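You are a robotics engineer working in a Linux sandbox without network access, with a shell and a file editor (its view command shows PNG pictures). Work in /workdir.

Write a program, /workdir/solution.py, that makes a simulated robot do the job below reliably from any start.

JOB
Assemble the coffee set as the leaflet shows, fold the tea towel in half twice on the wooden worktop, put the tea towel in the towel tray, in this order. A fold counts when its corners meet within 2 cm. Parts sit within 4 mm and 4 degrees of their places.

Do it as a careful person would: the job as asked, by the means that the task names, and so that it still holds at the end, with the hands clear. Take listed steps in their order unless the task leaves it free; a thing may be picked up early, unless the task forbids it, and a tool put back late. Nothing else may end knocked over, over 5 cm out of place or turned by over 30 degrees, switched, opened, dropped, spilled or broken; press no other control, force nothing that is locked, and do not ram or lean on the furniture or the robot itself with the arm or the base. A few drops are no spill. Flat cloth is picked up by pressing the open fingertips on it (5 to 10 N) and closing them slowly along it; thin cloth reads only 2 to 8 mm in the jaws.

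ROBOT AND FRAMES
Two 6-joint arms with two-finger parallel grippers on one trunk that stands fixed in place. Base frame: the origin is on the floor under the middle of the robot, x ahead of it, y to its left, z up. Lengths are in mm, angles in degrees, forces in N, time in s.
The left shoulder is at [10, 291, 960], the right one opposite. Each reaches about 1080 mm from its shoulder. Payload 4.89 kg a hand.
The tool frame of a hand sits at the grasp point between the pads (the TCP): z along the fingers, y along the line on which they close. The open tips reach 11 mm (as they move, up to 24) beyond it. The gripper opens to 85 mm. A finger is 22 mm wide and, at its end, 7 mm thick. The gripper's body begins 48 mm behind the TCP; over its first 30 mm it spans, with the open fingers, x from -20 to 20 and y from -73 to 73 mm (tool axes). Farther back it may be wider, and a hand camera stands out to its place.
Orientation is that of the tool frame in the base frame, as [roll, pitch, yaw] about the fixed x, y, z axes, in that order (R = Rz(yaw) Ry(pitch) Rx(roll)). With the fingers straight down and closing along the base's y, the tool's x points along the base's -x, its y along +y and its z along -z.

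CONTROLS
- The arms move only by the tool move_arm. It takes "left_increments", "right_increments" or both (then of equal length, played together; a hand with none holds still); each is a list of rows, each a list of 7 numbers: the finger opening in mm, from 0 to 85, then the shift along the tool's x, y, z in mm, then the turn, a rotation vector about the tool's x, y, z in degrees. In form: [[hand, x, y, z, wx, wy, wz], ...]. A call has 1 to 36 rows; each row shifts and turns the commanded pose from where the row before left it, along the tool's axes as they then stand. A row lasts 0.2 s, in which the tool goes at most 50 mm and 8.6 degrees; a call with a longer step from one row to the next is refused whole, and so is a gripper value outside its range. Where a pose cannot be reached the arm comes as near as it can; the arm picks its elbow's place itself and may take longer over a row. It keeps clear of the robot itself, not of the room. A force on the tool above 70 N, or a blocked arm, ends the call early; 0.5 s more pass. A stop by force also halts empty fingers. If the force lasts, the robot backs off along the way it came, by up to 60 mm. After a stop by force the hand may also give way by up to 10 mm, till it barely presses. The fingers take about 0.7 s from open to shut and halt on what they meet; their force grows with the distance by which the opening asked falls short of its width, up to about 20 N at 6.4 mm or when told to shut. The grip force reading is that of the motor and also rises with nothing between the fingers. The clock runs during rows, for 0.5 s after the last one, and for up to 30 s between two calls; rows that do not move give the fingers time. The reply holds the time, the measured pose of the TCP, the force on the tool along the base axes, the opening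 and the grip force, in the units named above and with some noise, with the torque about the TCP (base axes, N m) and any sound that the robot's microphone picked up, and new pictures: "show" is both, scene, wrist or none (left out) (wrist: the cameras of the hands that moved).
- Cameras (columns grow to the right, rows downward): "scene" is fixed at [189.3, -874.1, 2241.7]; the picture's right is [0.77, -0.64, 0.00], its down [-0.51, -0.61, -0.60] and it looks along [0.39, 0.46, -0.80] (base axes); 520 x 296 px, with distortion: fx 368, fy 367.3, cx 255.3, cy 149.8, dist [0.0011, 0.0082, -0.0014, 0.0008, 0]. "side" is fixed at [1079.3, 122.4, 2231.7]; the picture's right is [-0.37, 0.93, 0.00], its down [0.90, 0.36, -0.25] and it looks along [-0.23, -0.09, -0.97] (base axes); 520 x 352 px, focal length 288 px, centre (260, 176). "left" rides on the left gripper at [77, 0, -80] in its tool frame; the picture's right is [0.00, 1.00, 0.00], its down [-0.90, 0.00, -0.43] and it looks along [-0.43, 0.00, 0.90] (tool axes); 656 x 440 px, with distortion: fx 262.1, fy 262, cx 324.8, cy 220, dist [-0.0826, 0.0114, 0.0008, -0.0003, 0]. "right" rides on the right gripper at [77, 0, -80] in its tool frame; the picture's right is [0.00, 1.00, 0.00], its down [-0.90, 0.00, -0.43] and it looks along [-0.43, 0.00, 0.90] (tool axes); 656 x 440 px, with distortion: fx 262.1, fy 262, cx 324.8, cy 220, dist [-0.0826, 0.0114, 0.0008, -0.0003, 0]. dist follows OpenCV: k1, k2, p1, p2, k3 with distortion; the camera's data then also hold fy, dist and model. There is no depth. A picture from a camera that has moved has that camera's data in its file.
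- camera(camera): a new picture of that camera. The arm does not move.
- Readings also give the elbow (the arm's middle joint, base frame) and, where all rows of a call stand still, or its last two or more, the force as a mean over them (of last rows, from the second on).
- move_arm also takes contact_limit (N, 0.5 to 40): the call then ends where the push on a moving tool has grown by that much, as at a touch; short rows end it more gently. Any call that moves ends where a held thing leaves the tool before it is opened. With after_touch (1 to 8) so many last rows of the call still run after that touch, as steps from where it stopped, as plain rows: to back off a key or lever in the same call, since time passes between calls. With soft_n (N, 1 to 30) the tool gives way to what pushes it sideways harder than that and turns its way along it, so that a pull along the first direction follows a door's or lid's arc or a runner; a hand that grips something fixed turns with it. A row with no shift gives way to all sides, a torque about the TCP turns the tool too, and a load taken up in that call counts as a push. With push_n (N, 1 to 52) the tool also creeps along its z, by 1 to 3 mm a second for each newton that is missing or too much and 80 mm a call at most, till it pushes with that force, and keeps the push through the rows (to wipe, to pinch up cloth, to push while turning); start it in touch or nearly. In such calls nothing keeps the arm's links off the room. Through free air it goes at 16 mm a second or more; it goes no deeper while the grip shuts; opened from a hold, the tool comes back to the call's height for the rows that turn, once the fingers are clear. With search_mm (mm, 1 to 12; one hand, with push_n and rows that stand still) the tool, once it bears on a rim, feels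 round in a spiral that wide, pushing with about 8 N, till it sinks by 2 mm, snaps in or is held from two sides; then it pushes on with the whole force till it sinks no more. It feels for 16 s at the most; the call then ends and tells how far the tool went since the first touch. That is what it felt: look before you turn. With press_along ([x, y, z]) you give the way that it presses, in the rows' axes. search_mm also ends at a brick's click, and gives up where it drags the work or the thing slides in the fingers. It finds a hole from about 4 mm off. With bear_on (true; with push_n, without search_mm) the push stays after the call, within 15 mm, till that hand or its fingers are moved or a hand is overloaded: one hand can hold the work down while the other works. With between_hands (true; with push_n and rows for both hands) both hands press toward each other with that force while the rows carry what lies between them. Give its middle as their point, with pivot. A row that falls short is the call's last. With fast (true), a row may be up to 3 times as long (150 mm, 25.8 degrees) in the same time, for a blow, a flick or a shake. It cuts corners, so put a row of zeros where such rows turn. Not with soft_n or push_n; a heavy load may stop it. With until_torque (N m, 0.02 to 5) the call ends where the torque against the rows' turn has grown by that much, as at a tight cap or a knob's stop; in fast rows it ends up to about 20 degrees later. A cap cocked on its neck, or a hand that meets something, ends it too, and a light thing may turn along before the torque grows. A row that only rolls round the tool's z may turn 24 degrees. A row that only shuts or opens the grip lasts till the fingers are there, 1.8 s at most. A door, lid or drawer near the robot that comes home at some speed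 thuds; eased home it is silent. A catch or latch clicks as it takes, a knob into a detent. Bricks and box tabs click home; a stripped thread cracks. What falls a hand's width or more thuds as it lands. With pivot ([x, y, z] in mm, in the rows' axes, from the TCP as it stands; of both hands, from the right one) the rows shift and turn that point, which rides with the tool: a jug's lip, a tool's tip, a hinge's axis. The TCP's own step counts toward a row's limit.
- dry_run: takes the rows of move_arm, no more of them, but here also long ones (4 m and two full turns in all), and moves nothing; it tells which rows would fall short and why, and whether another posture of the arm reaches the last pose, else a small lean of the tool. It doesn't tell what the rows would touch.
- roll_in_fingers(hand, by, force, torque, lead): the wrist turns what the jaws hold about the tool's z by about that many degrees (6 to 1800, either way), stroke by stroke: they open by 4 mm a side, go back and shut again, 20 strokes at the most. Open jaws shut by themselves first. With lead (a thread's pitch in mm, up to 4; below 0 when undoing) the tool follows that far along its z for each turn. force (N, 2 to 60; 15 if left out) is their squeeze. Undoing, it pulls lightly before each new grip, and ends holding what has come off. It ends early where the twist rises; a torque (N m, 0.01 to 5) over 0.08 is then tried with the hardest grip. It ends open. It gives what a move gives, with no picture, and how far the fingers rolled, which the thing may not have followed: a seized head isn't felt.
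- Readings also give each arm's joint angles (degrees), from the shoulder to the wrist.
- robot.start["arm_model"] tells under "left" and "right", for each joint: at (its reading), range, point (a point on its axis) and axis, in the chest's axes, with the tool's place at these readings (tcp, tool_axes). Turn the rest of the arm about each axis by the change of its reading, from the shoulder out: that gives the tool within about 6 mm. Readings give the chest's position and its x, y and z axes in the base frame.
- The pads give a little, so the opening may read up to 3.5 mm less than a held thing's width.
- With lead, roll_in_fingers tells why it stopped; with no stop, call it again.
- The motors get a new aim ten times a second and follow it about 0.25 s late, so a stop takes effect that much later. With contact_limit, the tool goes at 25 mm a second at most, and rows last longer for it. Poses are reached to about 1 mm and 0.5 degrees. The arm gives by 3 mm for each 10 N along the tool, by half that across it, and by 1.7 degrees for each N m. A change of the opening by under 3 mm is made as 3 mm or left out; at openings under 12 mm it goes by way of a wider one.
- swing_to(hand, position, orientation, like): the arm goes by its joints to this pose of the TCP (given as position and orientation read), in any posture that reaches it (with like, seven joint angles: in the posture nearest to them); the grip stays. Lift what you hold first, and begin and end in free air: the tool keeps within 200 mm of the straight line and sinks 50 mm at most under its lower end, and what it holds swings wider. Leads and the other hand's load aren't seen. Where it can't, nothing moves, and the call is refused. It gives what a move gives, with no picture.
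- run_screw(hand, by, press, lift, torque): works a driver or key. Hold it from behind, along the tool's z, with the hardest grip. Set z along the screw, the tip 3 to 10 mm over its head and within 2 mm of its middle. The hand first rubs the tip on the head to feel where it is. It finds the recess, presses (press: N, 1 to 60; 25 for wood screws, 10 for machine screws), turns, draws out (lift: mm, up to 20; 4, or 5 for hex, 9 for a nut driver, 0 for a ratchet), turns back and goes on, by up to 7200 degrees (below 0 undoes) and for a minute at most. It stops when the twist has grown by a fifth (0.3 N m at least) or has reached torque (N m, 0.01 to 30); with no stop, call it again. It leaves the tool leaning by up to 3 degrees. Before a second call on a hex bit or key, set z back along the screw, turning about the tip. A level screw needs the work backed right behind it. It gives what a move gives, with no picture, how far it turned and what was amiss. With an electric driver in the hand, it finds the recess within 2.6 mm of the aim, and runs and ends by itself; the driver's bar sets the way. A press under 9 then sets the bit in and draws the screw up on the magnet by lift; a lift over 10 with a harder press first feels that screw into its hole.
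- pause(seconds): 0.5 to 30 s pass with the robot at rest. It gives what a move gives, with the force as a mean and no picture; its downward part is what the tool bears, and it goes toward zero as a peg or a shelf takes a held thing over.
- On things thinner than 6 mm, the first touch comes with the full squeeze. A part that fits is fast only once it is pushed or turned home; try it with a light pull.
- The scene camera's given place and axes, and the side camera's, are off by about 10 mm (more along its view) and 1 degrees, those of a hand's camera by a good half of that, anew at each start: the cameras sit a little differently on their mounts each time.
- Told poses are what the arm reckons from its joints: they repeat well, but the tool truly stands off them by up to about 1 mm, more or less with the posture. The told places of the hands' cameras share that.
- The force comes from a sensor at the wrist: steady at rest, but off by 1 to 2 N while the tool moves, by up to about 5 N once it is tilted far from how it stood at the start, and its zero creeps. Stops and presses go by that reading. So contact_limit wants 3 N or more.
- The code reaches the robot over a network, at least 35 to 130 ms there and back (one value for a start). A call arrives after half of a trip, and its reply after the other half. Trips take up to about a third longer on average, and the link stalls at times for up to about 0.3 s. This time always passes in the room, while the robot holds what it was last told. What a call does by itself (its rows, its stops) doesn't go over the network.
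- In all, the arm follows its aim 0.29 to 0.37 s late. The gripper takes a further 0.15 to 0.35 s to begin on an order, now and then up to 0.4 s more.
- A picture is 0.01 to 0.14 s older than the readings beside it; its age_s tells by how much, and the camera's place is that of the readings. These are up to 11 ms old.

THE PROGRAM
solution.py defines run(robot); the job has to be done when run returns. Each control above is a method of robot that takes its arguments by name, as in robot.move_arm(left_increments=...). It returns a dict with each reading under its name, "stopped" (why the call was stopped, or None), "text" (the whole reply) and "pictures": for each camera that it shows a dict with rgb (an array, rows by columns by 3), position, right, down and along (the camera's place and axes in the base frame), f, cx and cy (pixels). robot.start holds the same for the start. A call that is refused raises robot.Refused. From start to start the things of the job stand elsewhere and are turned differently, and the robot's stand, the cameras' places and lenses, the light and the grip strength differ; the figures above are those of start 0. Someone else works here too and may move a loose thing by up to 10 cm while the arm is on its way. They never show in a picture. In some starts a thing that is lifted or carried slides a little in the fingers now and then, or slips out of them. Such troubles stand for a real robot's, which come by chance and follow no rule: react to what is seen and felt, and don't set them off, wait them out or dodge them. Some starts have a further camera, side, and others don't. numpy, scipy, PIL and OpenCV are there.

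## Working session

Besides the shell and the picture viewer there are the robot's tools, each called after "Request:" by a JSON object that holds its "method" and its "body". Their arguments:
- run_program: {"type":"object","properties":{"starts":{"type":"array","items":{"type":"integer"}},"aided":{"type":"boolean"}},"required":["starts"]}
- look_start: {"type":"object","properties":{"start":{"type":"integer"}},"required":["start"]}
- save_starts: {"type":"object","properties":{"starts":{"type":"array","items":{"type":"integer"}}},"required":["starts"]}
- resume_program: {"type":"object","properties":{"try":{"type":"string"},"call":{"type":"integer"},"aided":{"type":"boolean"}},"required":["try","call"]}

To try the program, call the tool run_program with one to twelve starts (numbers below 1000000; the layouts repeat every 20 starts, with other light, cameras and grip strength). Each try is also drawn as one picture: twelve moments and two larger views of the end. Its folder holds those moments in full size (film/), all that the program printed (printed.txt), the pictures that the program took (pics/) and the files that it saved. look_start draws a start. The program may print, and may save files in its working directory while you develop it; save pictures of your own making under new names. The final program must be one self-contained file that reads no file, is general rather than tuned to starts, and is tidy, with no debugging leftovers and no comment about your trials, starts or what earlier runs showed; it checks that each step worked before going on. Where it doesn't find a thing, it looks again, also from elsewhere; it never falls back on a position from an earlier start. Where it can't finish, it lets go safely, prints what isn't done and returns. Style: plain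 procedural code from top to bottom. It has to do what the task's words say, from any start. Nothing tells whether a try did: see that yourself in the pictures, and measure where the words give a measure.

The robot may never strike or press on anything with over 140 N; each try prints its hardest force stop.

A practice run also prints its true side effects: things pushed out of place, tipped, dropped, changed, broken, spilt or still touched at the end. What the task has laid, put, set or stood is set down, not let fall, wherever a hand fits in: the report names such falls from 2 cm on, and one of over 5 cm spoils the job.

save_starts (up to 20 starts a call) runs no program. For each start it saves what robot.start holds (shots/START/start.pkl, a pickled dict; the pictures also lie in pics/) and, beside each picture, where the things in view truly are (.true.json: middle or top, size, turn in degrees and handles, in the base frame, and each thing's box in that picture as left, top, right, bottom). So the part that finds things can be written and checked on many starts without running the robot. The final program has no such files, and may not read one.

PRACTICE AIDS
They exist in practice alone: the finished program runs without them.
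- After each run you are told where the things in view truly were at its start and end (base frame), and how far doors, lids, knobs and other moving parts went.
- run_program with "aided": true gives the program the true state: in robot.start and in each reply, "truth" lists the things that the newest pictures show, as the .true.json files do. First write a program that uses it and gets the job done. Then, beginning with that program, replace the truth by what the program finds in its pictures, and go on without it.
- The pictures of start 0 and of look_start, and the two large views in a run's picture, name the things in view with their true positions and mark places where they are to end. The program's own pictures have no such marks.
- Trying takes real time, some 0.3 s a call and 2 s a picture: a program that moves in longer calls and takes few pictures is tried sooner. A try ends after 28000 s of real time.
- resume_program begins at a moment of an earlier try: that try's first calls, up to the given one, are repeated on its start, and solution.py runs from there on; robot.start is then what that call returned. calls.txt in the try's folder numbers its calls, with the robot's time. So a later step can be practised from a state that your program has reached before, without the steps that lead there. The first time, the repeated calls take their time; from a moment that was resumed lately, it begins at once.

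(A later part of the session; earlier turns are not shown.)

```bash
cd /workdir && cat src/a_head.py src/e_towel.py src/z_run.py
```

```text
"""Assembles the coffee set, folds the tea towel in half twice and lays it in the towel tray.

A pose is [x, y, z, lean_x, lean_y, spin]: the point between the shut fingertips (mm, base frame), how far the
fingers lean from straight down toward +x and +y, and their turn about the vertical (degrees).
"""
import itertools

import cv2
import numpy as np
from scipy import ndimage
from scipy.optimize import least_squares
from scipy.spatial.transform import Rotation

TABLE = 910.0                       # height of the worktop
HANDS = ('left', 'right')
SIDE = {'left': 1, 'right': -1}
DOWN = np.diag([-1.0, 1.0, -1.0])   # tool axes with the fingers straight down
TIP = 24.0                          # the shut fingertips lie this far beyond the TCP
CAMERA = np.array([77.0, 0.0, -80.0 - TIP])
REACH = 805.0                       # the most that stretch() may be

# The parts in the leaflet's order. width and opening: of the grip; hold: height of the fingertips over the
# part's foot; seat: height of its foot over the worktop once in place; sure: score at which it counts as seen.
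PARTS = {
    'tasting glass': dict(radius=29, height=70, width=57, opening=80, hold=38, seat=8.3, ring='big ring', sure=0.42),
    'filter saucer': dict(radius=40, height=18, width=79.5, opening=85, hold=4, seat=72, ring='big ring', sure=0.58),
    'filter chamber': dict(radius=26, height=52, width=51.5, opening=74, hold=26, seat=79.7, ring='big ring', sure=0.55),
    'filter press': dict(radius=22, height=41, width=12, opening=36, hold=31, seat=82.3, ring='big ring', sure=0.62),
    'filter lid': dict(radius=28, height=27, width=16, opening=38, hold=16, seat=125.4, ring='big ring', sure=0.68),
    'milk pot': dict(radius=19, height=44, width=37, opening=58, hold=14, seat=8, ring='small ring', sure=0.62),
}
RINGS = ('big ring', 'small ring')
RING_SPACING = 79.0

TOWEL = (301.0, 403.0)              # the open towel, front to back and side to side
STACK = (147.0, 198.0)              # the same once it is folded twice
TRAY = (250.0, 300.0)               # the tray's rim, side to side and front to back
THINNEST = 0.7                      # the jaws read more than this with cloth in them
OVERHANG = 30                       # how far the near hem is drawn over the front edge
END_OVERHANG = 23                   # the same for the folded towel's four corners
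QUARTER_TURN = -93                  # the hand's turn that sets the open end along that edge, as the cloth lags
TAKEN_UP = 46                       # the cloth that the pinch and the crease take up in the first fold
OFF_CENTRE = 12                     # how far toward its four corners the folded towel's open end is clamped
ASIDE = 3                           # how far the first fold sets the top layer to the right

# How far each hand reaches over in the second fold: the hems draw back when let go, the pinched crease unrolls.
SIDE_OVER = {'left': -14, 'right': 12}

# The second fold's arc: the share of the way gone and the height of the hands there.
ARC = ((0, 0.03, 0.25, 0.45, 0.55, 0.65, 0.8, 0.92, 1), (0, 14, 111, 195, 205, 176, 100, 34, 0))

# The ways of the fingertips that hold the folded towel, as distance ahead, height and forward lean: up from the
# worktop's front edge, and down about the tray's middle.
WAY_UP = ((-2, 3, 88), (-3, 25, 75), (10, 80, 50), (45, 150, 30), (90, 235, 30))
WAY_DOWN = ((130, 235, 30), (56, 125, 30), (-17, 50, 30), (-45, 20, 30), (-75, 20, 30))

# A picture is read in four tones: brightness, blue against red, green against both, and the blue tone less what
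# overexposure adds to it.
LIGHT, BLUE, GREEN, PALE = 0, 1, 2, 3
FAINT = (0.05, 0.025, 0.012)        # slope per mm of each tone below which an edge counts for little

# The level circles that each thing shows: tone, +1 where the tone falls outward, radius, height over its foot.
CIRCLES = {
    'tasting glass': [(BLUE, 1, 29.5, 70), (BLUE, -1, 25.5, 70), (BLUE, 1, 24.5, 10), (GREEN, 1, 29.5, 68)],
    'filter saucer': [(BLUE, 1, 40.5, 18), (LIGHT, 1, 26, 9), (LIGHT, -1, 29, 9)],
    'filter chamber': [(BLUE, 1, 26.5, 52), (LIGHT, -1, 23, 52)],
    'filter press': [(BLUE, 1, 22.5, 5), (BLUE, 1, 6, 41)],
    'filter lid': [(BLUE, 1, 28, 8), (LIGHT, -1, 8.5, 22)],
    'milk pot': [(BLUE, 1, 19.5, 44), (LIGHT, -1, 15, 42)],
    'big ring': [(GREEN, 1, 36.5, 11), (GREEN, -1, 27, 10)],
    'small ring': [(GREEN, 1, 26, 10), (GREEN, -1, 17, 10)],
}
PRESS_KNOB = [(LIGHT, 1, 6, 41)]    # all that shows of the press inside the chamber

# Viewpoints over the worktop: the camera's x, y and z, then the hand's tilt and spin.
SURVEY = {
    'left': [(640, 480, 1270, 0, 0), (760, 560, 1230, 0, -75), (620, 300, 1220, 12, 0), (760, 300, 1230, 0, 75),
             (680, 330, 1270, 0, -30)],
    'right': [(640, -400, 1270, 0, 0), (740, -490, 1230, 0, 75), (620, -280, 1220, 12, 0), (740, -170, 1230, 0, -75),
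              (640, -100, 1270, 0, 0)],
}
PARKED = {'left': (450, 450, 1150, 0, 0, 0), 'right': (450, -450, 1150, 0, 0, 0)}

now = {}      # the robot, its newest readings and the openings last asked for
known = {}    # what has been seen: camera corrections, the worktop's bounds and the foot of each thing


# ---------------------------------------------------------------- finding the tea towel and the tray

def outline(views, low, high, z):
    """The corners of the largest pale or red-striped patch in an area: near right, far right, far left, near left."""
    P = plane(low, high, 1, z)
    light, blue, green = (np.nan_to_num(mosaic(views, P, tone, 0)) for tone in (LIGHT, PALE, GREEN))
    pale = (blue > 0.19) & (green < 0.06) & ((light > -0.15) | (P[..., 0] > known['edge'] + 4))
    mask = ndimage.binary_closing(np.pad(pale | (green < -0.09), 9, 'edge'), np.ones((9, 1)))
    points = P[largest(ndimage.binary_opening(mask, np.ones((5, 5)))[9:-9, 9:-9])]
    corners = []
    for way in ((-1, -1, 0), (1, -1, 0), (1, 1, 0), (-1, 1, 0)):
        tip = points[(points @ way).argmax()]
        dx, dy, _ = ((tip - points) * way).T
        filled = [((across < 19.5) & (np.abs(along - 17.5) < 10)).sum() / 20 for across, along in ((dx, dy), (dy, dx))]
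        corners.append(tip + way * (vec(*filled, 0) - 19.5))
    return np.array(corners)


def largest(mask):
    patches = ndimage.label(mask)[0]
    return patches == np.bincount(patches[mask], minlength=1).argmax()


def sides(corners):
    """The lengths of an outline's right, far, left and near side."""
    return norm(np.roll(corners, -1, 0) - corners)


def depths(corners):
    """How far the far corners lie from the hem that overhangs the front edge."""
    return corners[1:3, 0] - known['edge'] + OVERHANG


def see_towel(middle, z):
    """Holds both cameras over the towel, which shows its full length, and returns the corners of its outline."""
    x, y = np.clip(middle[0] - TOWEL[0] / 2, known['edge'], 680), middle[1]
    for back, aside, height in ((0, 160, 310), (40, 200, 350), (-20, 135, 290)):
        goals = {hand: reachable(hand, viewpoint(x - back, y + aside * SIDE[hand], TABLE + height, 0, 0)) for hand in HANDS}
        move({hand: [shifted(pose(hand), z=max(TABLE + 100 - pose(hand)[2], 0)), goals[hand]] for hand in HANDS},
             grip=85, rest=2, show='wrist')
        corners = outline([view(hand) for hand in HANDS], (known['edge'] - 45, y - 330), (known['leaflet'] - 10, y + 330), TABLE + z)
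        if np.abs(sides(corners)[1::2] - TOWEL[1]).max() < 22:
            return corners
        y = np.clip(corners[:, 1].mean(), y - 60, y + 60)
    raise RuntimeError('the tea towel was not found lying flat')


def look_down(point, height):
    """The left camera's view of a point on the worktop from about this height."""
    move({'left': reachable('left', viewpoint(point[0] - height / 4, point[1], TABLE + height, 0, 0))}, grip=85, rest=2, show='wrist')
    return view('left')


def see_stack(middle, size):
    """Returns the corners of the twice folded towel about this middle, seen from two sides to tell it from glare."""
    for aside, height in ((78, 290), (105, 340), (55, 270)):
        views = [look_down(middle + (0, y, 0), height) for y in (aside, -aside)]
        corners = outline(views, middle - 190, middle + 190, TABLE + 8)
        if np.abs(sides(corners) - np.tile(size, 2)).max() < 33:
            return corners
        middle = corners.mean(0)
    raise RuntimeError('the tea towel was not found folded twice')


def find_tray(views):
    """Looks for the green tray and notes the middle of its rim and its turn."""
    P = plane((known['edge'] - 60, 0), (known['edge'] + 600, 900), 2, TABLE + 30)
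    green = ndimage.binary_fill_holes(np.nan_to_num(mosaic(views, P, GREEN, 0.25)) > 0.16)
    middle, size, turn = cv2.minAreaRect(np.float32(P[largest(ndimage.binary_opening(green, np.ones((9, 9))))][:, :2]))
    found = norm(np.sort(size) - TRAY) < 30
    if found:
        known['tray'], known['tray turn'] = vec(*middle, TABLE), (turn + 45) % 90 - 45
    return found


def see_tray():
    for x, y, height in ((0, 0, 360), (-40, -70, 390), (-40, 70, 390)):
        if find_tray([look_down(known['tray'] + (x, y, 0), height)]):
            return
    raise RuntimeError('the towel tray was not found')


# ---------------------------------------------------------------- handling the tea towel

def press(hands, opening, force):
    for _ in range(4):
        stay(hands, [opening] * 4, push_n=force)
        if all(now[hand + '_force'][2] > force - 3 for hand in hands):
            break


def pinch(hands, opening, anchor=(0, 0, 0)):
    """Presses the open fingertips on the cloth and closes them along it; the finger toward anchor stays put."""
    press(hands, opening, 8)
    grips = np.r_[np.linspace(opening, 0, 7)[1:], 0, 0, 0, 0]
    paths = {}
    for hand in hands:
        p = pose(hand)
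        paths[hand] = np.array([shifted(p, *vec(*anchor) * (opening - grip) / 2 + axes(p)[:, 0] * 0.15 * (-1) ** k)
                                for k, grip in enumerate(grips)])
    play(paths, grips, push_n=8)
    return has_cloth(hands)


def has_cloth(hands):
    return all(width(hand) > THINNEST for hand in hands)


def carry(paths, inward=0):
    """Carries the cloth along the paths; where a hand loses it on the first half, takes it back, so much further in."""
    if play(paths) and has_cloth(paths):
        return True
    row = norm(paths['left'][:, :3] - pose('left')[:3]).argmin()
    late = row > len(paths['left']) / 2
    move({hand: path[row:] if late else shifted(path[row::-1], inward, 0, 0.7 * inward) for hand, path in paths.items()}, step=20)
    return late


def raise_hands(hands, height):
    move({hand: shifted(pose(hand), z=height) for hand in hands}, step=20)


def leaning(hand, point, spin, toward):
    """The pose of the fingertips at a point, leaning toward that side (+1 is left) as far as reach and room need."""
    for lean in range(0, 36, 2):
        p = vec(*point, 0, toward * lean, spin) + vec(0, 0, 11 * np.sin(np.radians(lean)), 0, 0, 0)
        if stretch(hand, shifted(p, z=30)) < REACH - 5 and clearance(p[None], hull(36), obstacles())[0] > 12:
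            break
    return p


def slide_to_edge(near, z):
    """Slides the towel, z high, by its near corners till that hem hangs over the front edge, clear of the board."""
    right = min(max(-110, known['big ring'][1] + 130, known['small ring'][1] + 80), near[0, 1])
    near = {'right': near[0], 'left': near[1]}
    spots = {hand: vec(max(x, known['edge']) + 30, y - 30 * SIDE[hand], TABLE + 2 + z, 0, 0, 90 * SIDE[hand])
             for hand, (x, y, _) in near.items()}
    move({hand: [reachable(hand, shifted(spots[hand], z=170)), spots[hand]] for hand in HANDS}, grip=0, step=30)
    press(HANDS, 0, 6)
    move({hand: shifted(pose(hand), known['edge'] - OVERHANG - near[hand][0], right - near['right'][1]) for hand in HANDS},
         step=12, push_n=6)
    raise_hands(HANDS, 70)
    return see_towel(vec(0, right + TOWEL[1] / 2), z)


def fold_forward(corners):
    """Brings the far hem to the near one with both hands."""
    far = {'right': corners[1], 'left': corners[2]}
    along = (corners[2] - corners[1]) / norm(corners[2] - corners[1])
    across = np.cross((0, 0, 1), along) * (TOWEL[0] - TAKEN_UP)
    grips = {hand: leaning(hand, (*far[hand][:2] - (2.5, 16 * SIDE[hand]), TABLE + 1), 90 * SIDE[hand], -SIDE[hand])
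             for hand in HANDS}
    move({hand: [shifted(grips[hand], -40, 0, 50), shifted(grips[hand], z=3)] for hand in HANDS}, grip=36, step=25)
    s = np.linspace(0.04, 0.98, 22)[:, None]
    arc = np.c_[(across - ASIDE * along) * (1 - np.cos(np.pi * s)) / 2 + (7 + 105 * np.sin(np.pi * s)) * (0, 0, 1), s * (35, 0, 0)]
    upright = np.maximum(2 * s - 1, 0) * (0, 0, 0, 1, 1, 0)
    over = pinch(HANDS, 36) and carry({hand: grips[hand] * (1 - upright) + arc for hand in HANDS})
    stay(HANDS, [20 if over else 36])
    move({hand: [shifted(pose(hand), -25 * over, 0, 15), shifted(pose(hand), -60, 0, 100)] for hand in HANDS}, step=12)
    return see_towel(vec(0, corners[:, 1].mean()), 7 if over else 2)


def take_hems(hand, hem, layers):
    """Closes a hand's level fingers on the overhanging hems, anew until all layers are pressed flat."""
    move({hand: shifted(hem, *-45 * axes(hem)[:, 2])}, grip=34 + 8 * layers)
    move({hand: hem}, step=10, contact_limit=6)
    for _ in range(4):
        stay([hand], [18 + 2 * layers, 0])
        if width(hand) < layers + 2:
            break
    return width(hand) > 0.5 + 0.7 * layers


def take_crease(crease):
    for _ in range(2):
        move({'left': [shifted(crease, z=26), shifted(crease, z=4)]}, grip=24, step=15)
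        if pinch(['left'], 24, anchor=(-1, 0, 0)):
            return True
        crease = shifted(crease, -4)
    return False


def fold_sideways(corners, skew):
    """Brings the left end to the right one: the right hand takes both hems where they overhang, the left the crease."""
    left, middle = corners[3, 1], corners[:, 1].mean()
    hem = vec(known['edge'] - 2, left - 14, TABLE + 3, 88, 0, 90)
    while stretch('right', hem) > REACH and hem[4] < 30:
        hem[3:] = np.r_[88 * heading(hem[4] * 0.8 + 2)[:2], 90 + hem[4] * 0.8 + 2]
    crease = vec(corners[2, 0] - 2, corners[2, 1] - 13, TABLE + 1, 0, 0, -90)
    move({'left': [shifted(pose('left'), y=60), shifted(crease, z=106)],
          'right': [vec(known['edge'] - 70, left - 300, TABLE + 150, 30, 0, -20), shifted(hem, -70, -150, 90)]}, grip=46)
    over = take_hems('right', hem, 2) and take_crease(crease)
    if over:
        start = {'right': pose('right'), 'left': np.r_[pose('left')[:2], crease[2:]]}
        goal = {hand: (p[0] + skew, 2 * middle - p[1] - SIDE_OVER[hand]) for hand, p in start.items()}
        end = {'right': vec(*goal['right'], TABLE + 22, 78, 0, -90),
               'left': leaning('left', (*goal['left'], TABLE + 14), 90, -1)}
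        s = np.linspace(0.02, 1, 34)[:, None]
        way = (1 - np.cos(np.pi * s)) / 4 + s / 2
        lift = np.interp(way, *ARC) * vec(0, 0, 1, 0, 0, 0)
        share = np.c_[way, way, way, s, s, s]
        over = carry({hand: start[hand] + (end[hand] - start[hand]) * share + lift for hand in HANDS}, inward=60)
    stay(['left'], [26])
    raise_hands(['left'], 110)
    stay(['right'], [18])
    move({'right': shifted(pose('right'), -50)}, step=8)
    move({'right': [vec(known['edge'] - 125, -250, TABLE + 120, 30, 0, 0), vec(*PARKED['right'])]})
    return over


def slide_stack(corners, x, y=0, turn=0):
    """Slides the folded towel under the open fingertips by x and y, then turns it; returns its new middle."""
    middle = corners.mean(0)
    p = posed((*middle[:2], TABLE + 8), 0, -turn / 2)
    move({'left': [shifted(p, z=70), p]}, grip=70, step=25)
    press(['left'], 70, 5)
    p = shifted(pose('left'), x, y)
    move({'left': [p, p + vec(0, 0, 0, 0, 0, turn)]}, step=6, push_n=5)
    raise_hands(['left'], 80)
    return middle + (x, y, 0)


def fold_towel():
    """Folds the towel in half twice at the front edge; returns the corners of the folded towel."""
    near = see_towel(known['towel'], 2)[[0, 3]]
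    for _ in range(3):
        corners = slide_to_edge(near, 2)
        if depths(corners).max() < TOWEL[0] + 7:
            break
        near = corners[1:3] - (TOWEL[0], 0, 0)
    else:
        raise RuntimeError('the tea towel could not be slid to the edge')
    skew = corners[1, 0] - corners[2, 0] + 7
    for _ in range(3):
        corners = fold_forward(corners)
        if depths(corners).min() < TOWEL[0] - 40:
            break
    require(np.abs(depths(corners) - TOWEL[0] / 2).max() < 20, 'the first fold did not come out')
    for attempt in range(3):
        if attempt:
            corners = slide_to_edge(see_towel(corners.mean(0), 7)[1:3] - (TOWEL[0] / 2 + 5, 0, 0), 7)
        if fold_sideways(corners, skew):
            return see_stack(vec(known['edge'] + 60, corners[0, 1] + TOWEL[1] / 4, TABLE), STACK)
    raise RuntimeError('the second fold was not made')


def lay_in_tray(y):
    """Clamps the folded towel's four overhanging edges at this y, lifts it and lays it down along the tray.

    Returns None once it is laid down, or else about where it was lost.
    """
    turn = known['tray turn']
    up = [vec(known['edge'] + x, y, TABLE + z, lean, 0, -90) for x, z, lean in WAY_UP]
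    down = [np.r_[known['tray'] + x * heading(turn) + OFF_CENTRE * heading(turn + 90) + (0, 0, z), lean * heading(turn)[:2], turn - 90]
            for x, z, lean in WAY_DOWN]
    move({'left': [vec(known['edge'] - 70, y + 200, TABLE + 150, 30, 0, -20), shifted(up[0], -70, 60, 90)]})
    if not take_hems('left', up[0], 4):
        stay(['left'], [30])
        move({'left': [shifted(up[0], -50), shifted(up[0], -70, 60, 90), shifted(up[-1], -100)]}, step=15)
        return vec(known['edge'] + 70, y, TABLE)
    if move({'left': up[1:] + down[:2]}, step=14):
        move({'left': down[2:]}, step=5, contact_limit=5)
        lost = None
    else:
        lost = vec(max(pose('left')[0], known['edge'] + 70), pose('left')[1], TABLE)
        release('left')
    stay(['left'], [18])
    p = pose('left')
    move({'left': [shifted(p, *-26 * axes(p)[:, 2]), shifted(p, -30, 0, 130)]}, step=8)
    return lost


def is_in_tray():
    """Whether the folded towel lies within the rim, with the tray's green showing to its right and left."""
    corners, turn = see_stack(known['tray'], STACK[::-1]), known['tray turn']
    within = np.abs((corners - known['tray']) @ np.c_[heading(turn + 90), heading(turn)]) < vec(*TRAY) / 2 + 10
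    beside = np.linspace(corners[::3], corners[1:3], 12) + vec((0, -18, 0), (0, 18, 0))
    return within.all() and (mosaic([view('left')], beside, GREEN) > 0.1).mean() > 0.4


def put_towel_away(corners):
    """Turns the folded towel's open end toward the robot, draws it over the front edge and takes it to the tray."""
    middle = slide_stack(corners, known['edge'] + 135 - corners[:, 0].mean(), 30, turn=QUARTER_TURN)
    for further in (0, 5, 9, 12):
        see_tray()
        corners = see_stack(middle, STACK[::-1])
        near = max(corners[3, 0], corners[2, 0] - STACK[1] - 8)
        slide_stack(corners, known['edge'] - END_OVERHANG - further - near)
        middle = lay_in_tray(corners[::3, 1].mean() + OFF_CENTRE)
        if middle is None:
            break
    require(middle is None and is_in_tray(), 'the tea towel could not be laid in the tray')


# ---------------------------------------------------------------- the job

def run(robot):
    now.clear()
    now.update(robot.start, robot=robot, left_asked=85, right_asked=85)
    known.clear()
    known.update(left=np.zeros(6), right=np.zeros(6))
    left_to_do = ['assemble the coffee set', 'fold the tea towel', 'put the tea towel in the tray']
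    try:
        first_look()
        assemble()
        left_to_do.pop(0)
        travel(vec(known['edge'], -300, TABLE + 200, 0, 0, 0), hull(85), obstacles())
        corners = fold_towel()
        left_to_do.pop(0)
        put_towel_away(corners)
    except (RuntimeError, robot.Refused) as failure:
        print(f'Not done: {", ".join(left_to_do)} ({failure}).')
        for hand in HANDS:
            release(hand)
        move({hand: shifted(pose(hand), z=max(TABLE + 180 - pose(hand)[2], 0)) for hand in HANDS}, step=15)
    move({hand: vec(*PARKED[hand]) for hand in HANDS})
```

```bash
cd /workdir && cat src/b_move.py src/d_set.py
```

```text
# ---------------------------------------------------------------- poses and moves

def vec(*values):
    return np.array(values, float)


def norm(a):
    return np.linalg.norm(a, axis=-1)


def heading(angle):
    return vec(np.cos(np.radians(angle)), np.sin(np.radians(angle)), 0)


def posed(point, tilt=0, spin=0):
    """The pose whose fingers lean by tilt away from the side that the camera is on."""
    return np.r_[point, tilt * heading(spin)[:2], spin]


def shifted(p, x=0, y=0, z=0):
    return p + vec(x, y, z, 0, 0, 0)


def axes(poses):
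    """The tool axes (as columns) of one pose or of many."""
    lean = Rotation.from_rotvec(poses[..., [4, 3, 5]] * (1, -1, 0), degrees=True)
    spin = Rotation.from_rotvec(poses[..., 3:] * (0, 0, 1), degrees=True)
    return (lean * spin).as_matrix() @ DOWN


def pose(hand):
    R = Rotation.from_euler('xyz', now[hand + '_orientation'], degrees=True).as_matrix()
    level = max(norm(R[:2, 2]), 1e-9)
    lean = R[:2, 2] / level * np.degrees(np.arctan2(level, -R[2, 2]))
    rest = DOWN @ axes(vec(0, 0, 0, *lean, 0)).T @ R @ DOWN
    return np.r_[now[hand + '_position'] + TIP * R[:, 2], lean, np.degrees(np.arctan2(rest[1, 0], rest[0, 0]))]


def width(hand):
    return now[hand + '_grip_width']


def stretch(hand, poses):
    """The distance that the upper arm and the forearm have to span for these poses."""
    z = axes(poses)[..., 2]
    wrist = poses[..., :3] - (242 + TIP) * z - (60, 420 * SIDE[hand], 960)
    turn = np.arctan2(wrist[..., 1], wrist[..., 0]) + SIDE[hand] * np.arcsin(134 / norm(wrist[..., :2]))
    out = np.stack([np.cos(turn), np.sin(turn), 0 * turn], -1)
    link = np.cross(z, np.cross((0, 0, 1), out))
    joint = wrist - 100 * link / norm(link)[..., None]
    return np.hypot((joint * out).sum(-1), joint[..., 2])


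def reachable(hand, p):
    """The pose p, drawn back toward the robot as far as the hand's reach needs."""
    while stretch(hand, p) > REACH and p[0] > 400:
        p = shifted(p, -5)
    return p


def play(paths, grips=None, **options):
    """Plays one pose and opening a row for each hand; tells whether all rows ran and the hands got there."""
    count = len(next(iter(paths.values())))
    openings = {h: np.broadcast_to(now[h + '_asked'] if grips is None else grips, count) for h in paths}
    for first in range(0, count, 36):
        rows = {}
        for hand, path in paths.items():
            chain = np.vstack([pose(hand), path[first:first + 36]])
            R = axes(chain)
            tcp = chain[:, :3] - TIP * R[:, :, 2]
            shifts = np.einsum('ni,nij->nj', np.diff(tcp, axis=0), R[:-1])
            turns = Rotation.from_matrix(R[:-1].transpose(0, 2, 1) @ R[1:]).as_rotvec(degrees=True)
            rows[hand + '_increments'] = np.c_[openings[hand][first:first + 36], shifts, turns].tolist()
            now[hand + '_asked'] = rows[hand + '_increments'][-1][0]
        last = first + 36 >= count
        now.update(now['robot'].move_arm(**rows, **(options if last else {**options, 'show': 'none'})))
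        short = max(norm(pose(hand)[:3] - path[:first + 36][-1][:3]) for hand, path in paths.items())
        if now['stopped'] or short > (6 if last else 10) and 'push_n' not in options:
            return False
    return True


def move(ways, grip=None, step=40, rest=0, **options):
    """Moves the hands in step through their poses, at most step mm a row, then rests for so many rows."""
    chains = {hand: np.vstack([pose(hand), way]) for hand, way in ways.items()}
    legs = [np.abs(np.diff(chain, axis=0)) for chain in chains.values()]
    rows = np.max([np.maximum(norm(d[:, :3]) / step, (norm(d[:, 3:5]) + d[:, 5]) / 7.5) for d in legs], axis=0)
    clock = np.r_[0, np.cumsum(rows + 1e-6)]
    ticks = np.r_[np.linspace(0, clock[-1], int(np.ceil(clock[-1])) + 1)[1:], [clock[-1]] * rest]
    paths = {hand: np.stack([np.interp(ticks, clock, c) for c in chain.T], 1) for hand, chain in chains.items()}
    return play(paths, grip, **options)


def stay(hands, grips, **options):
    return play({hand: np.tile(pose(hand), (len(grips), 1)) for hand in hands}, grips, **options)


def release(hand):
    """Lowers what a hand still holds till it touches, and lets it go."""
    if THINNEST < width(hand) and now[hand + '_asked'] < width(hand) - 0.5:
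        move({hand: np.r_[pose(hand)[:2], TABLE + 4, pose(hand)[3:]]}, step=5, contact_limit=4)
        stay([hand], [min(width(hand) + 14, 85)])


def require(worked, failure):
    if not worked:
        raise RuntimeError(failure)


# ---------------------------------------------------------------- keeping clear of things

def finger_end(opening):
    """Where the fingers end along the tool's z, from the shut fingertips."""
    return np.interp(opening, (20, 36, 58, 72, 85), (0, -1.5, -5, -8.5, -13))


def hull(opening):
    """Points on the gripper and its camera, in tool axes from the shut fingertips."""
    end, half = finger_end(opening), opening / 2
    boxes = [((-11, 11), (half, half + 8), (end - 20, end)), ((-13, 13), (half, half + 18), (end - 40, end - 20)),
             ((-18, 18), (half, min(73, half + 33)), (-72, end - 40)),
             ((-20, 20), (0, min(73, half + 38)), (-102, -72)), ((40, 102), (0, 35), (-144, -90))]
    points = [np.array(list(itertools.product(*[np.linspace(*span, 4) for span in box]))) for box in boxes]
    points += [[44 * heading(a) + (0, 0, z) for a in range(0, 181, 22)] for z in (-102, -134, -174)]
    points = np.vstack(points)
    return np.vstack([points, points * (1, -1, 1)])


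def obstacles(but=None):
    """The board and the parts as upright cylinders: x, y, radius and the height of the top."""
    big, small = (known[ring] for ring in RINGS)
    things = [(*(big + (small - big) * k)[:2], 50, TABLE + 13) for k in (-0.1, 0.45, 0.95)]
    for name, part in PARTS.items():
        if name != but and name in known:
            things.append((*known[name][:2], part['radius'], known[name][2] + part['height']))
    return things


def spread(poses, points):
    return poses[:, None, :3] + points @ axes(poses).transpose(0, 2, 1)


def clearance(poses, points, things):
    """For each pose, how near the points come to the things or to the leaflet, which leans back."""
    P = spread(poses, points)
    gap = 0.8 * (known['leaflet'] + 0.6 * (P[..., 2] - TABLE) - P[..., 0])
    for x, y, radius, top in things:
        gap = np.minimum(gap, np.hypot(np.maximum(norm(P[..., :2] - (x, y)) - radius, 0), np.maximum(P[..., 2] - top, 0)))
    return gap.min(1)


def lowest(poses, points, things, beside, above):
    """For each pose, the least height at which the points pass everything by these margins."""
    P = spread(poses, points)
    floor = np.maximum(TABLE + above, TABLE + (P[..., 0] + beside - known['leaflet']) / 0.6)
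    for x, y, radius, top in things:
        floor = np.where(norm(P[..., :2] - (x, y)) < radius + beside, np.maximum(floor, top + above), floor)
    return poses[:, 2] + (floor - P[..., 2]).max(1)


def travel(goal, points, things, margin=22, **options):
    """Takes the right hand to the goal, or as low over it as is clear, by the shortest clear way within reach."""
    start = pose('right')
    vias = [goal] + [end + np.r_[radius * heading(a), 0, 0, 0] for end in (start, goal) for radius in (90, 180)
                     for a in range(0, 360, 45)]
    best = None
    for via in vias:
        way = np.vstack([np.linspace(a, b, 2 + int(max(norm((b - a)[:2]) / 12, abs(b - a)[5] / 6)))
                         for a, b in ((start, via), (via, goal))])
        gone = np.r_[0, np.cumsum(norm(np.diff(way[:, :2], axis=0)) + np.abs(np.diff(way[:, 5])))]
        beside = np.minimum(margin, 3 + 0.2 * np.minimum(gone, gone[-1] - gone))
        floor = lowest(way, points, things, beside[:, None], margin)
        z = (floor - 2 * np.maximum(np.abs(gone - gone[:, None]) - 12, 0)).max(1)
        z = np.maximum(z, np.interp(gone, gone[[0, -1]], (start[2], goal[2])))
        way[:, 2] = np.minimum(np.maximum.accumulate(z), np.maximum.accumulate(z[::-1])[::-1])
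        way = np.vstack([way, shifted(goal, z=max(floor[-1] - goal[2], 0))])
        beyond = max(stretch('right', way).max() - max(REACH + 5, stretch('right', start)), 0)
        cost = gone[-1] + 3 * way[:, 2].max() + 1000 * beyond
        if best is None or cost < best[0]:
            best = (cost, way)
        if via is goal and beyond == 0:
            break
    return move({'right': best[1]}, **options)


# ---------------------------------------------------------------- the coffee set

def seat_of(name):
    return known[PARTS[name]['ring']] + (0, 0, PARTS[name]['seat'])


def find_board(views):
    middle, span = vec(known['edge'] + 220, -290, TABLE), vec(220, 390)
    (big_score, big), (small_score, small) = (spot(views, CIRCLES[ring], middle, span) for ring in RINGS)
    found = big_score > 0.35 and small_score > 0.35 and abs(norm(big - small) - RING_SPACING) < 4
    if found:
        known.update(zip(RINGS, (big, small)))
    return found


def find_part(views, name):
    """Looks for an upright part on the worktop and on the board."""
    middle, span = vec(known['edge'] + 220, -290, TABLE), vec(220, 390)
    fits = [spot(views, CIRCLES[name], middle, span)]
    if RINGS[0] in known:
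        fits.append(spot(views, CIRCLES[name], (known[RINGS[0]] + known[RINGS[1]]) / 2 + (0, 0, 8), 80))
    score, foot = max(fits, key=lambda fit: fit[0])
    found = score > 0.7 * PARTS[name]['sure']
    if found:
        known[name] = foot
    return found


def first_look():
    """Calibrates the cameras and finds the worktop's bounds, the board and the parts."""
    views = []
    for aside in (0, 40, -40):
        views = views[-10:] + survey(HANDS, aside)
        if calibrate(views) and find_front_edge(views):
            if all([find_part(views, name) for name in PARTS] + [find_board(views), find_tray(views)]):
                known['leaflet'] = find_leaflet(views)
                known['towel'] = outline(views, (known['edge'] + 5, -400), (known['leaflet'] - 10, known['tray'][1]), TABLE).mean(0)
                move({'left': vec(*PARKED['left'])})
                return
    raise RuntimeError('the worktop, the board, the six parts and the tray were not all found')


def look_again(loose):
    """Surveys the board and the loose parts anew; the first of these has to be found."""
    for aside in (0, 40):
        views = survey(['right'], aside)
        find_board(views)
        if [find_part(views, name) for name in loose][0]:
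            return
    raise RuntimeError(f'the {loose[0]} was not found')


def follow(v, loose):
    """Updates the loose parts that a view shows, also where they have been moved; returns their names."""
    shown = []
    for name in loose:
        for span in (8, 115):
            score, foot = spot([v], CIRCLES[name], known[name], span)
            if score > PARTS[name]['sure']:
                known[name] = foot
                shown.append(name)
                break
    return shown


def grip_pose(name, foot, tilt, spin):
    """The pose in which the fingers hold a part that stands at this foot."""
    part = PARTS[name]
    p = posed(foot, tilt, spin)
    lean = np.sin(np.radians(abs(tilt)))
    over = part['hold'] + (11 * lean if name in ('filter saucer', 'filter lid') else 0)
    return shifted(p, *(vec(0, 0, over) - axes(p)[:, 2] * finger_end(part['width'])))


def plan_grip(name):
    """The tilt, and the spins for picking and for seating, that keep the hand clear and within reach."""
    part = PARTS[name]
    tilts, spins = np.arange(-16, 25, 2), np.arange(-170, 171, 10)
    under = [thing for thing in obstacles(name) if norm(vec(*thing[:2]) - seat_of(name)[:2]) < 10]
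    beside = [thing for thing in obstacles(name) if thing not in under]
    rise = part['height'] - part['hold'] + 30
    merits = []
    for foot, opening, things in ((known[name], part['opening'], obstacles(name)), (seat_of(name), part['width'] + 12, beside)):
        poses = np.array([grip_pose(name, foot, tilt, spin) for tilt in tilts for spin in spins])
        beyond = np.maximum(stretch('right', shifted(poses, z=max(rise, 70))), stretch('right', poses)) - REACH
        wrist = np.degrees(np.arctan2(foot[1] + 420, foot[0] - 60)) - 10 - poses[:, 5]
        beyond = np.maximum(beyond, np.abs(wrist) - 166)
        merit = np.minimum(clearance(poses, hull(opening), things), 16) - np.abs(poses[:, 5]) / 40 - 2 * np.maximum(beyond, 0)
        merits.append(merit.reshape(len(tilts), -1))
    k = (merits[0].max(1) + merits[1].max(1) - 0.4 * np.abs(tilts)).argmax()
    return tilts[k], spins[merits[0][k].argmax()], spins[merits[1][k].argmax()]


def hover_over(p, height):
    """A pose about so high over p that is clear of everything and within reach."""
    p = shifted(p, z=height)
    for _ in range(60):
        p[2] = max(p[2], lowest(p[None], hull(85), obstacles(), 24, 24)[0])
        if stretch('right', p) < REACH:
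            break
        p[:2] += 4 * (vec(60, -420) - p[:2]) / norm(vec(60, -420) - p[:2])
    return p


def pick(name, loose):
    """Looks at a part from above and grips it; returns the tilt and the spin for seating it, or None."""
    part = PARTS[name]
    for _ in range(3):
        planned = {other: known[other] for other in loose}
        tilt, spin, seat_spin = plan_grip(name)
        hover = hover_over(grip_pose(name, known[name], tilt, spin), part['height'] - part['hold'] + 50)
        travel(hover, hull(85), obstacles(), grip=85, rest=2, show='wrist')
        if name not in follow(view('right'), loose):
            return None
        if all(norm(known[other] - planned[other]) < 8 for other in loose):
            break
    p = grip_pose(name, known[name], tilt, spin)
    above = shifted(p, z=part['height'] - part['hold'] + 8)
    if not travel(above, hull(part['opening']), obstacles(name), margin=8, grip=part['opening'], step=25, rest=1):
        return None
    if move({'right': p}, step=10, contact_limit=5):
        stay(['right'], [max(part['width'] - 8, 0)])
        if holding(name):
            return tilt, seat_spin
    let_go(part['opening'], above[2] - pose('right')[2])
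    return None


def holding(name):
    return -3.5 < width('right') - PARTS[name]['width'] < 2


def let_go(opening, rise):
    stay(['right'], [min(opening, 85)])
    move({'right': shifted(pose('right'), z=rise)}, step=12)


def board_in_place(name, load):
    """Whether the ring or the saucer that shows past the held part is still where it was."""
    v = view('right')
    hidden = project(v, spread(pose('right')[None], load)[0])
    cv2.fillConvexPoly(v['free'], cv2.convexHull(np.int32(hidden)), 0)
    mark = 'filter saucer' if name in ('filter chamber', 'filter press', 'filter lid') else PARTS[name]['ring']
    score, foot = spot([v], CIRCLES[mark][:1], known[mark], 8, least=0.2)
    return score > 0.45 and norm(foot - known[mark]) < 4.5


def set_down(name, foot, tilt, spin, held, load):
    """Carries the held part over a foot; returns the pose that sets it there, or None if it has slipped out."""
    part = PARTS[name]
    p = posed(foot, tilt, spin)
    p = shifted(p, *-axes(p) @ held)
    margin = min(part['height'] - part['hold'] + 9, 27)     # leaves room for the part to slide down in the fingers
    arrived = travel(p, np.vstack([hull(part['width']), load]), obstacles(name), margin, step=22, rest=2, show='wrist')
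    require(arrived or not holding(name), f'the {name} could not be carried to its place')
    return p if holding(name) else None


def touch_down(p, lift):
    """Raises the held part by lift and lowers it over p till it touches; returns how far above p it does."""
    if lift:
        raised = shifted(pose('right'), z=lift)
        move({'right': [raised, np.r_[p[:2], raised[2], p[3:]]]}, step=7)
    move({'right': shifted(p, z=-6)}, step=4, contact_limit=4)
    return pose('right')[2] - p[2]


def lower(p, rim):
    """Lowers the held part on to its seat; where it bears as high as a rim, taps round for the lowest place."""
    places, heights = [p], [touch_down(p, 0)]
    for angle in (0, 180, 60, 240, 120, 300):
        if heights[-1] < rim or np.ptp(heights) > 3:
            break
        places.append(shifted(p, *1.8 * heading(p[5] + angle)))
        heights.append(touch_down(places[-1], 7))
    for _ in range(3):
        if pose('right')[2] - p[2] > min(heights) + 1.5:
            touch_down(places[np.argmin(heights)], 7)


def put(name, tilt, spin):
    """Seats the held part, or puts it back if the board has been moved; tells whether it is seen in its place."""
    part = PARTS[name]
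    start, source = pose('right'), known[name]
    R = axes(start)
    held = (source - start[:3]) @ R * (1, 0, 1)
    load = held + np.array([part['radius'] * heading(a) + (0, 0, z) for a in range(0, 360, 30) for z in (0, part['height'])]) @ R
    target = seat_of(name)
    p = set_down(name, target, tilt, spin, held, load)
    if p is not None and not board_in_place(name, load):
        target = source
        p = set_down(name, target, tilt, start[5], held, load)
    if p is None:
        now.update(now['robot'].pause(seconds=1.5))
        return False
    lower(p, 30 if name == 'filter press' else 2.3)
    known[name] = target
    clear = part['height'] - part['hold'] + 6
    if name == 'filter press':
        let_go(part['width'] + 4, clear)
        move({'right': shifted(pose('right'), z=20)}, grip=4, step=12)
    else:
        let_go(part['width'] + 12, clear)
    travel(hover_over(pose('right'), 30), hull(85), obstacles(), step=25)
    stay(['right'], [85, 85], show='wrist')
    return target is not source and is_seated([view('right')], name)


def is_seated(views, name):
    score, foot = spot(views, PRESS_KNOB if name == 'filter press' else CIRCLES[name], seat_of(name), 12)
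    if score > 0.4:
        known[name] = foot
    return score > 0.4 and norm(foot - seat_of(name)) < 4.5


def assemble():
    for k, name in enumerate(PARTS):
        loose = list(PARTS)[k:]
        for attempt in range(6):
            if attempt:
                look_again(loose)
            grip = pick(name, loose)
            if grip is not None and put(name, *grip):
                break
        else:
            raise RuntimeError(f'the {name} could not be seated')
```

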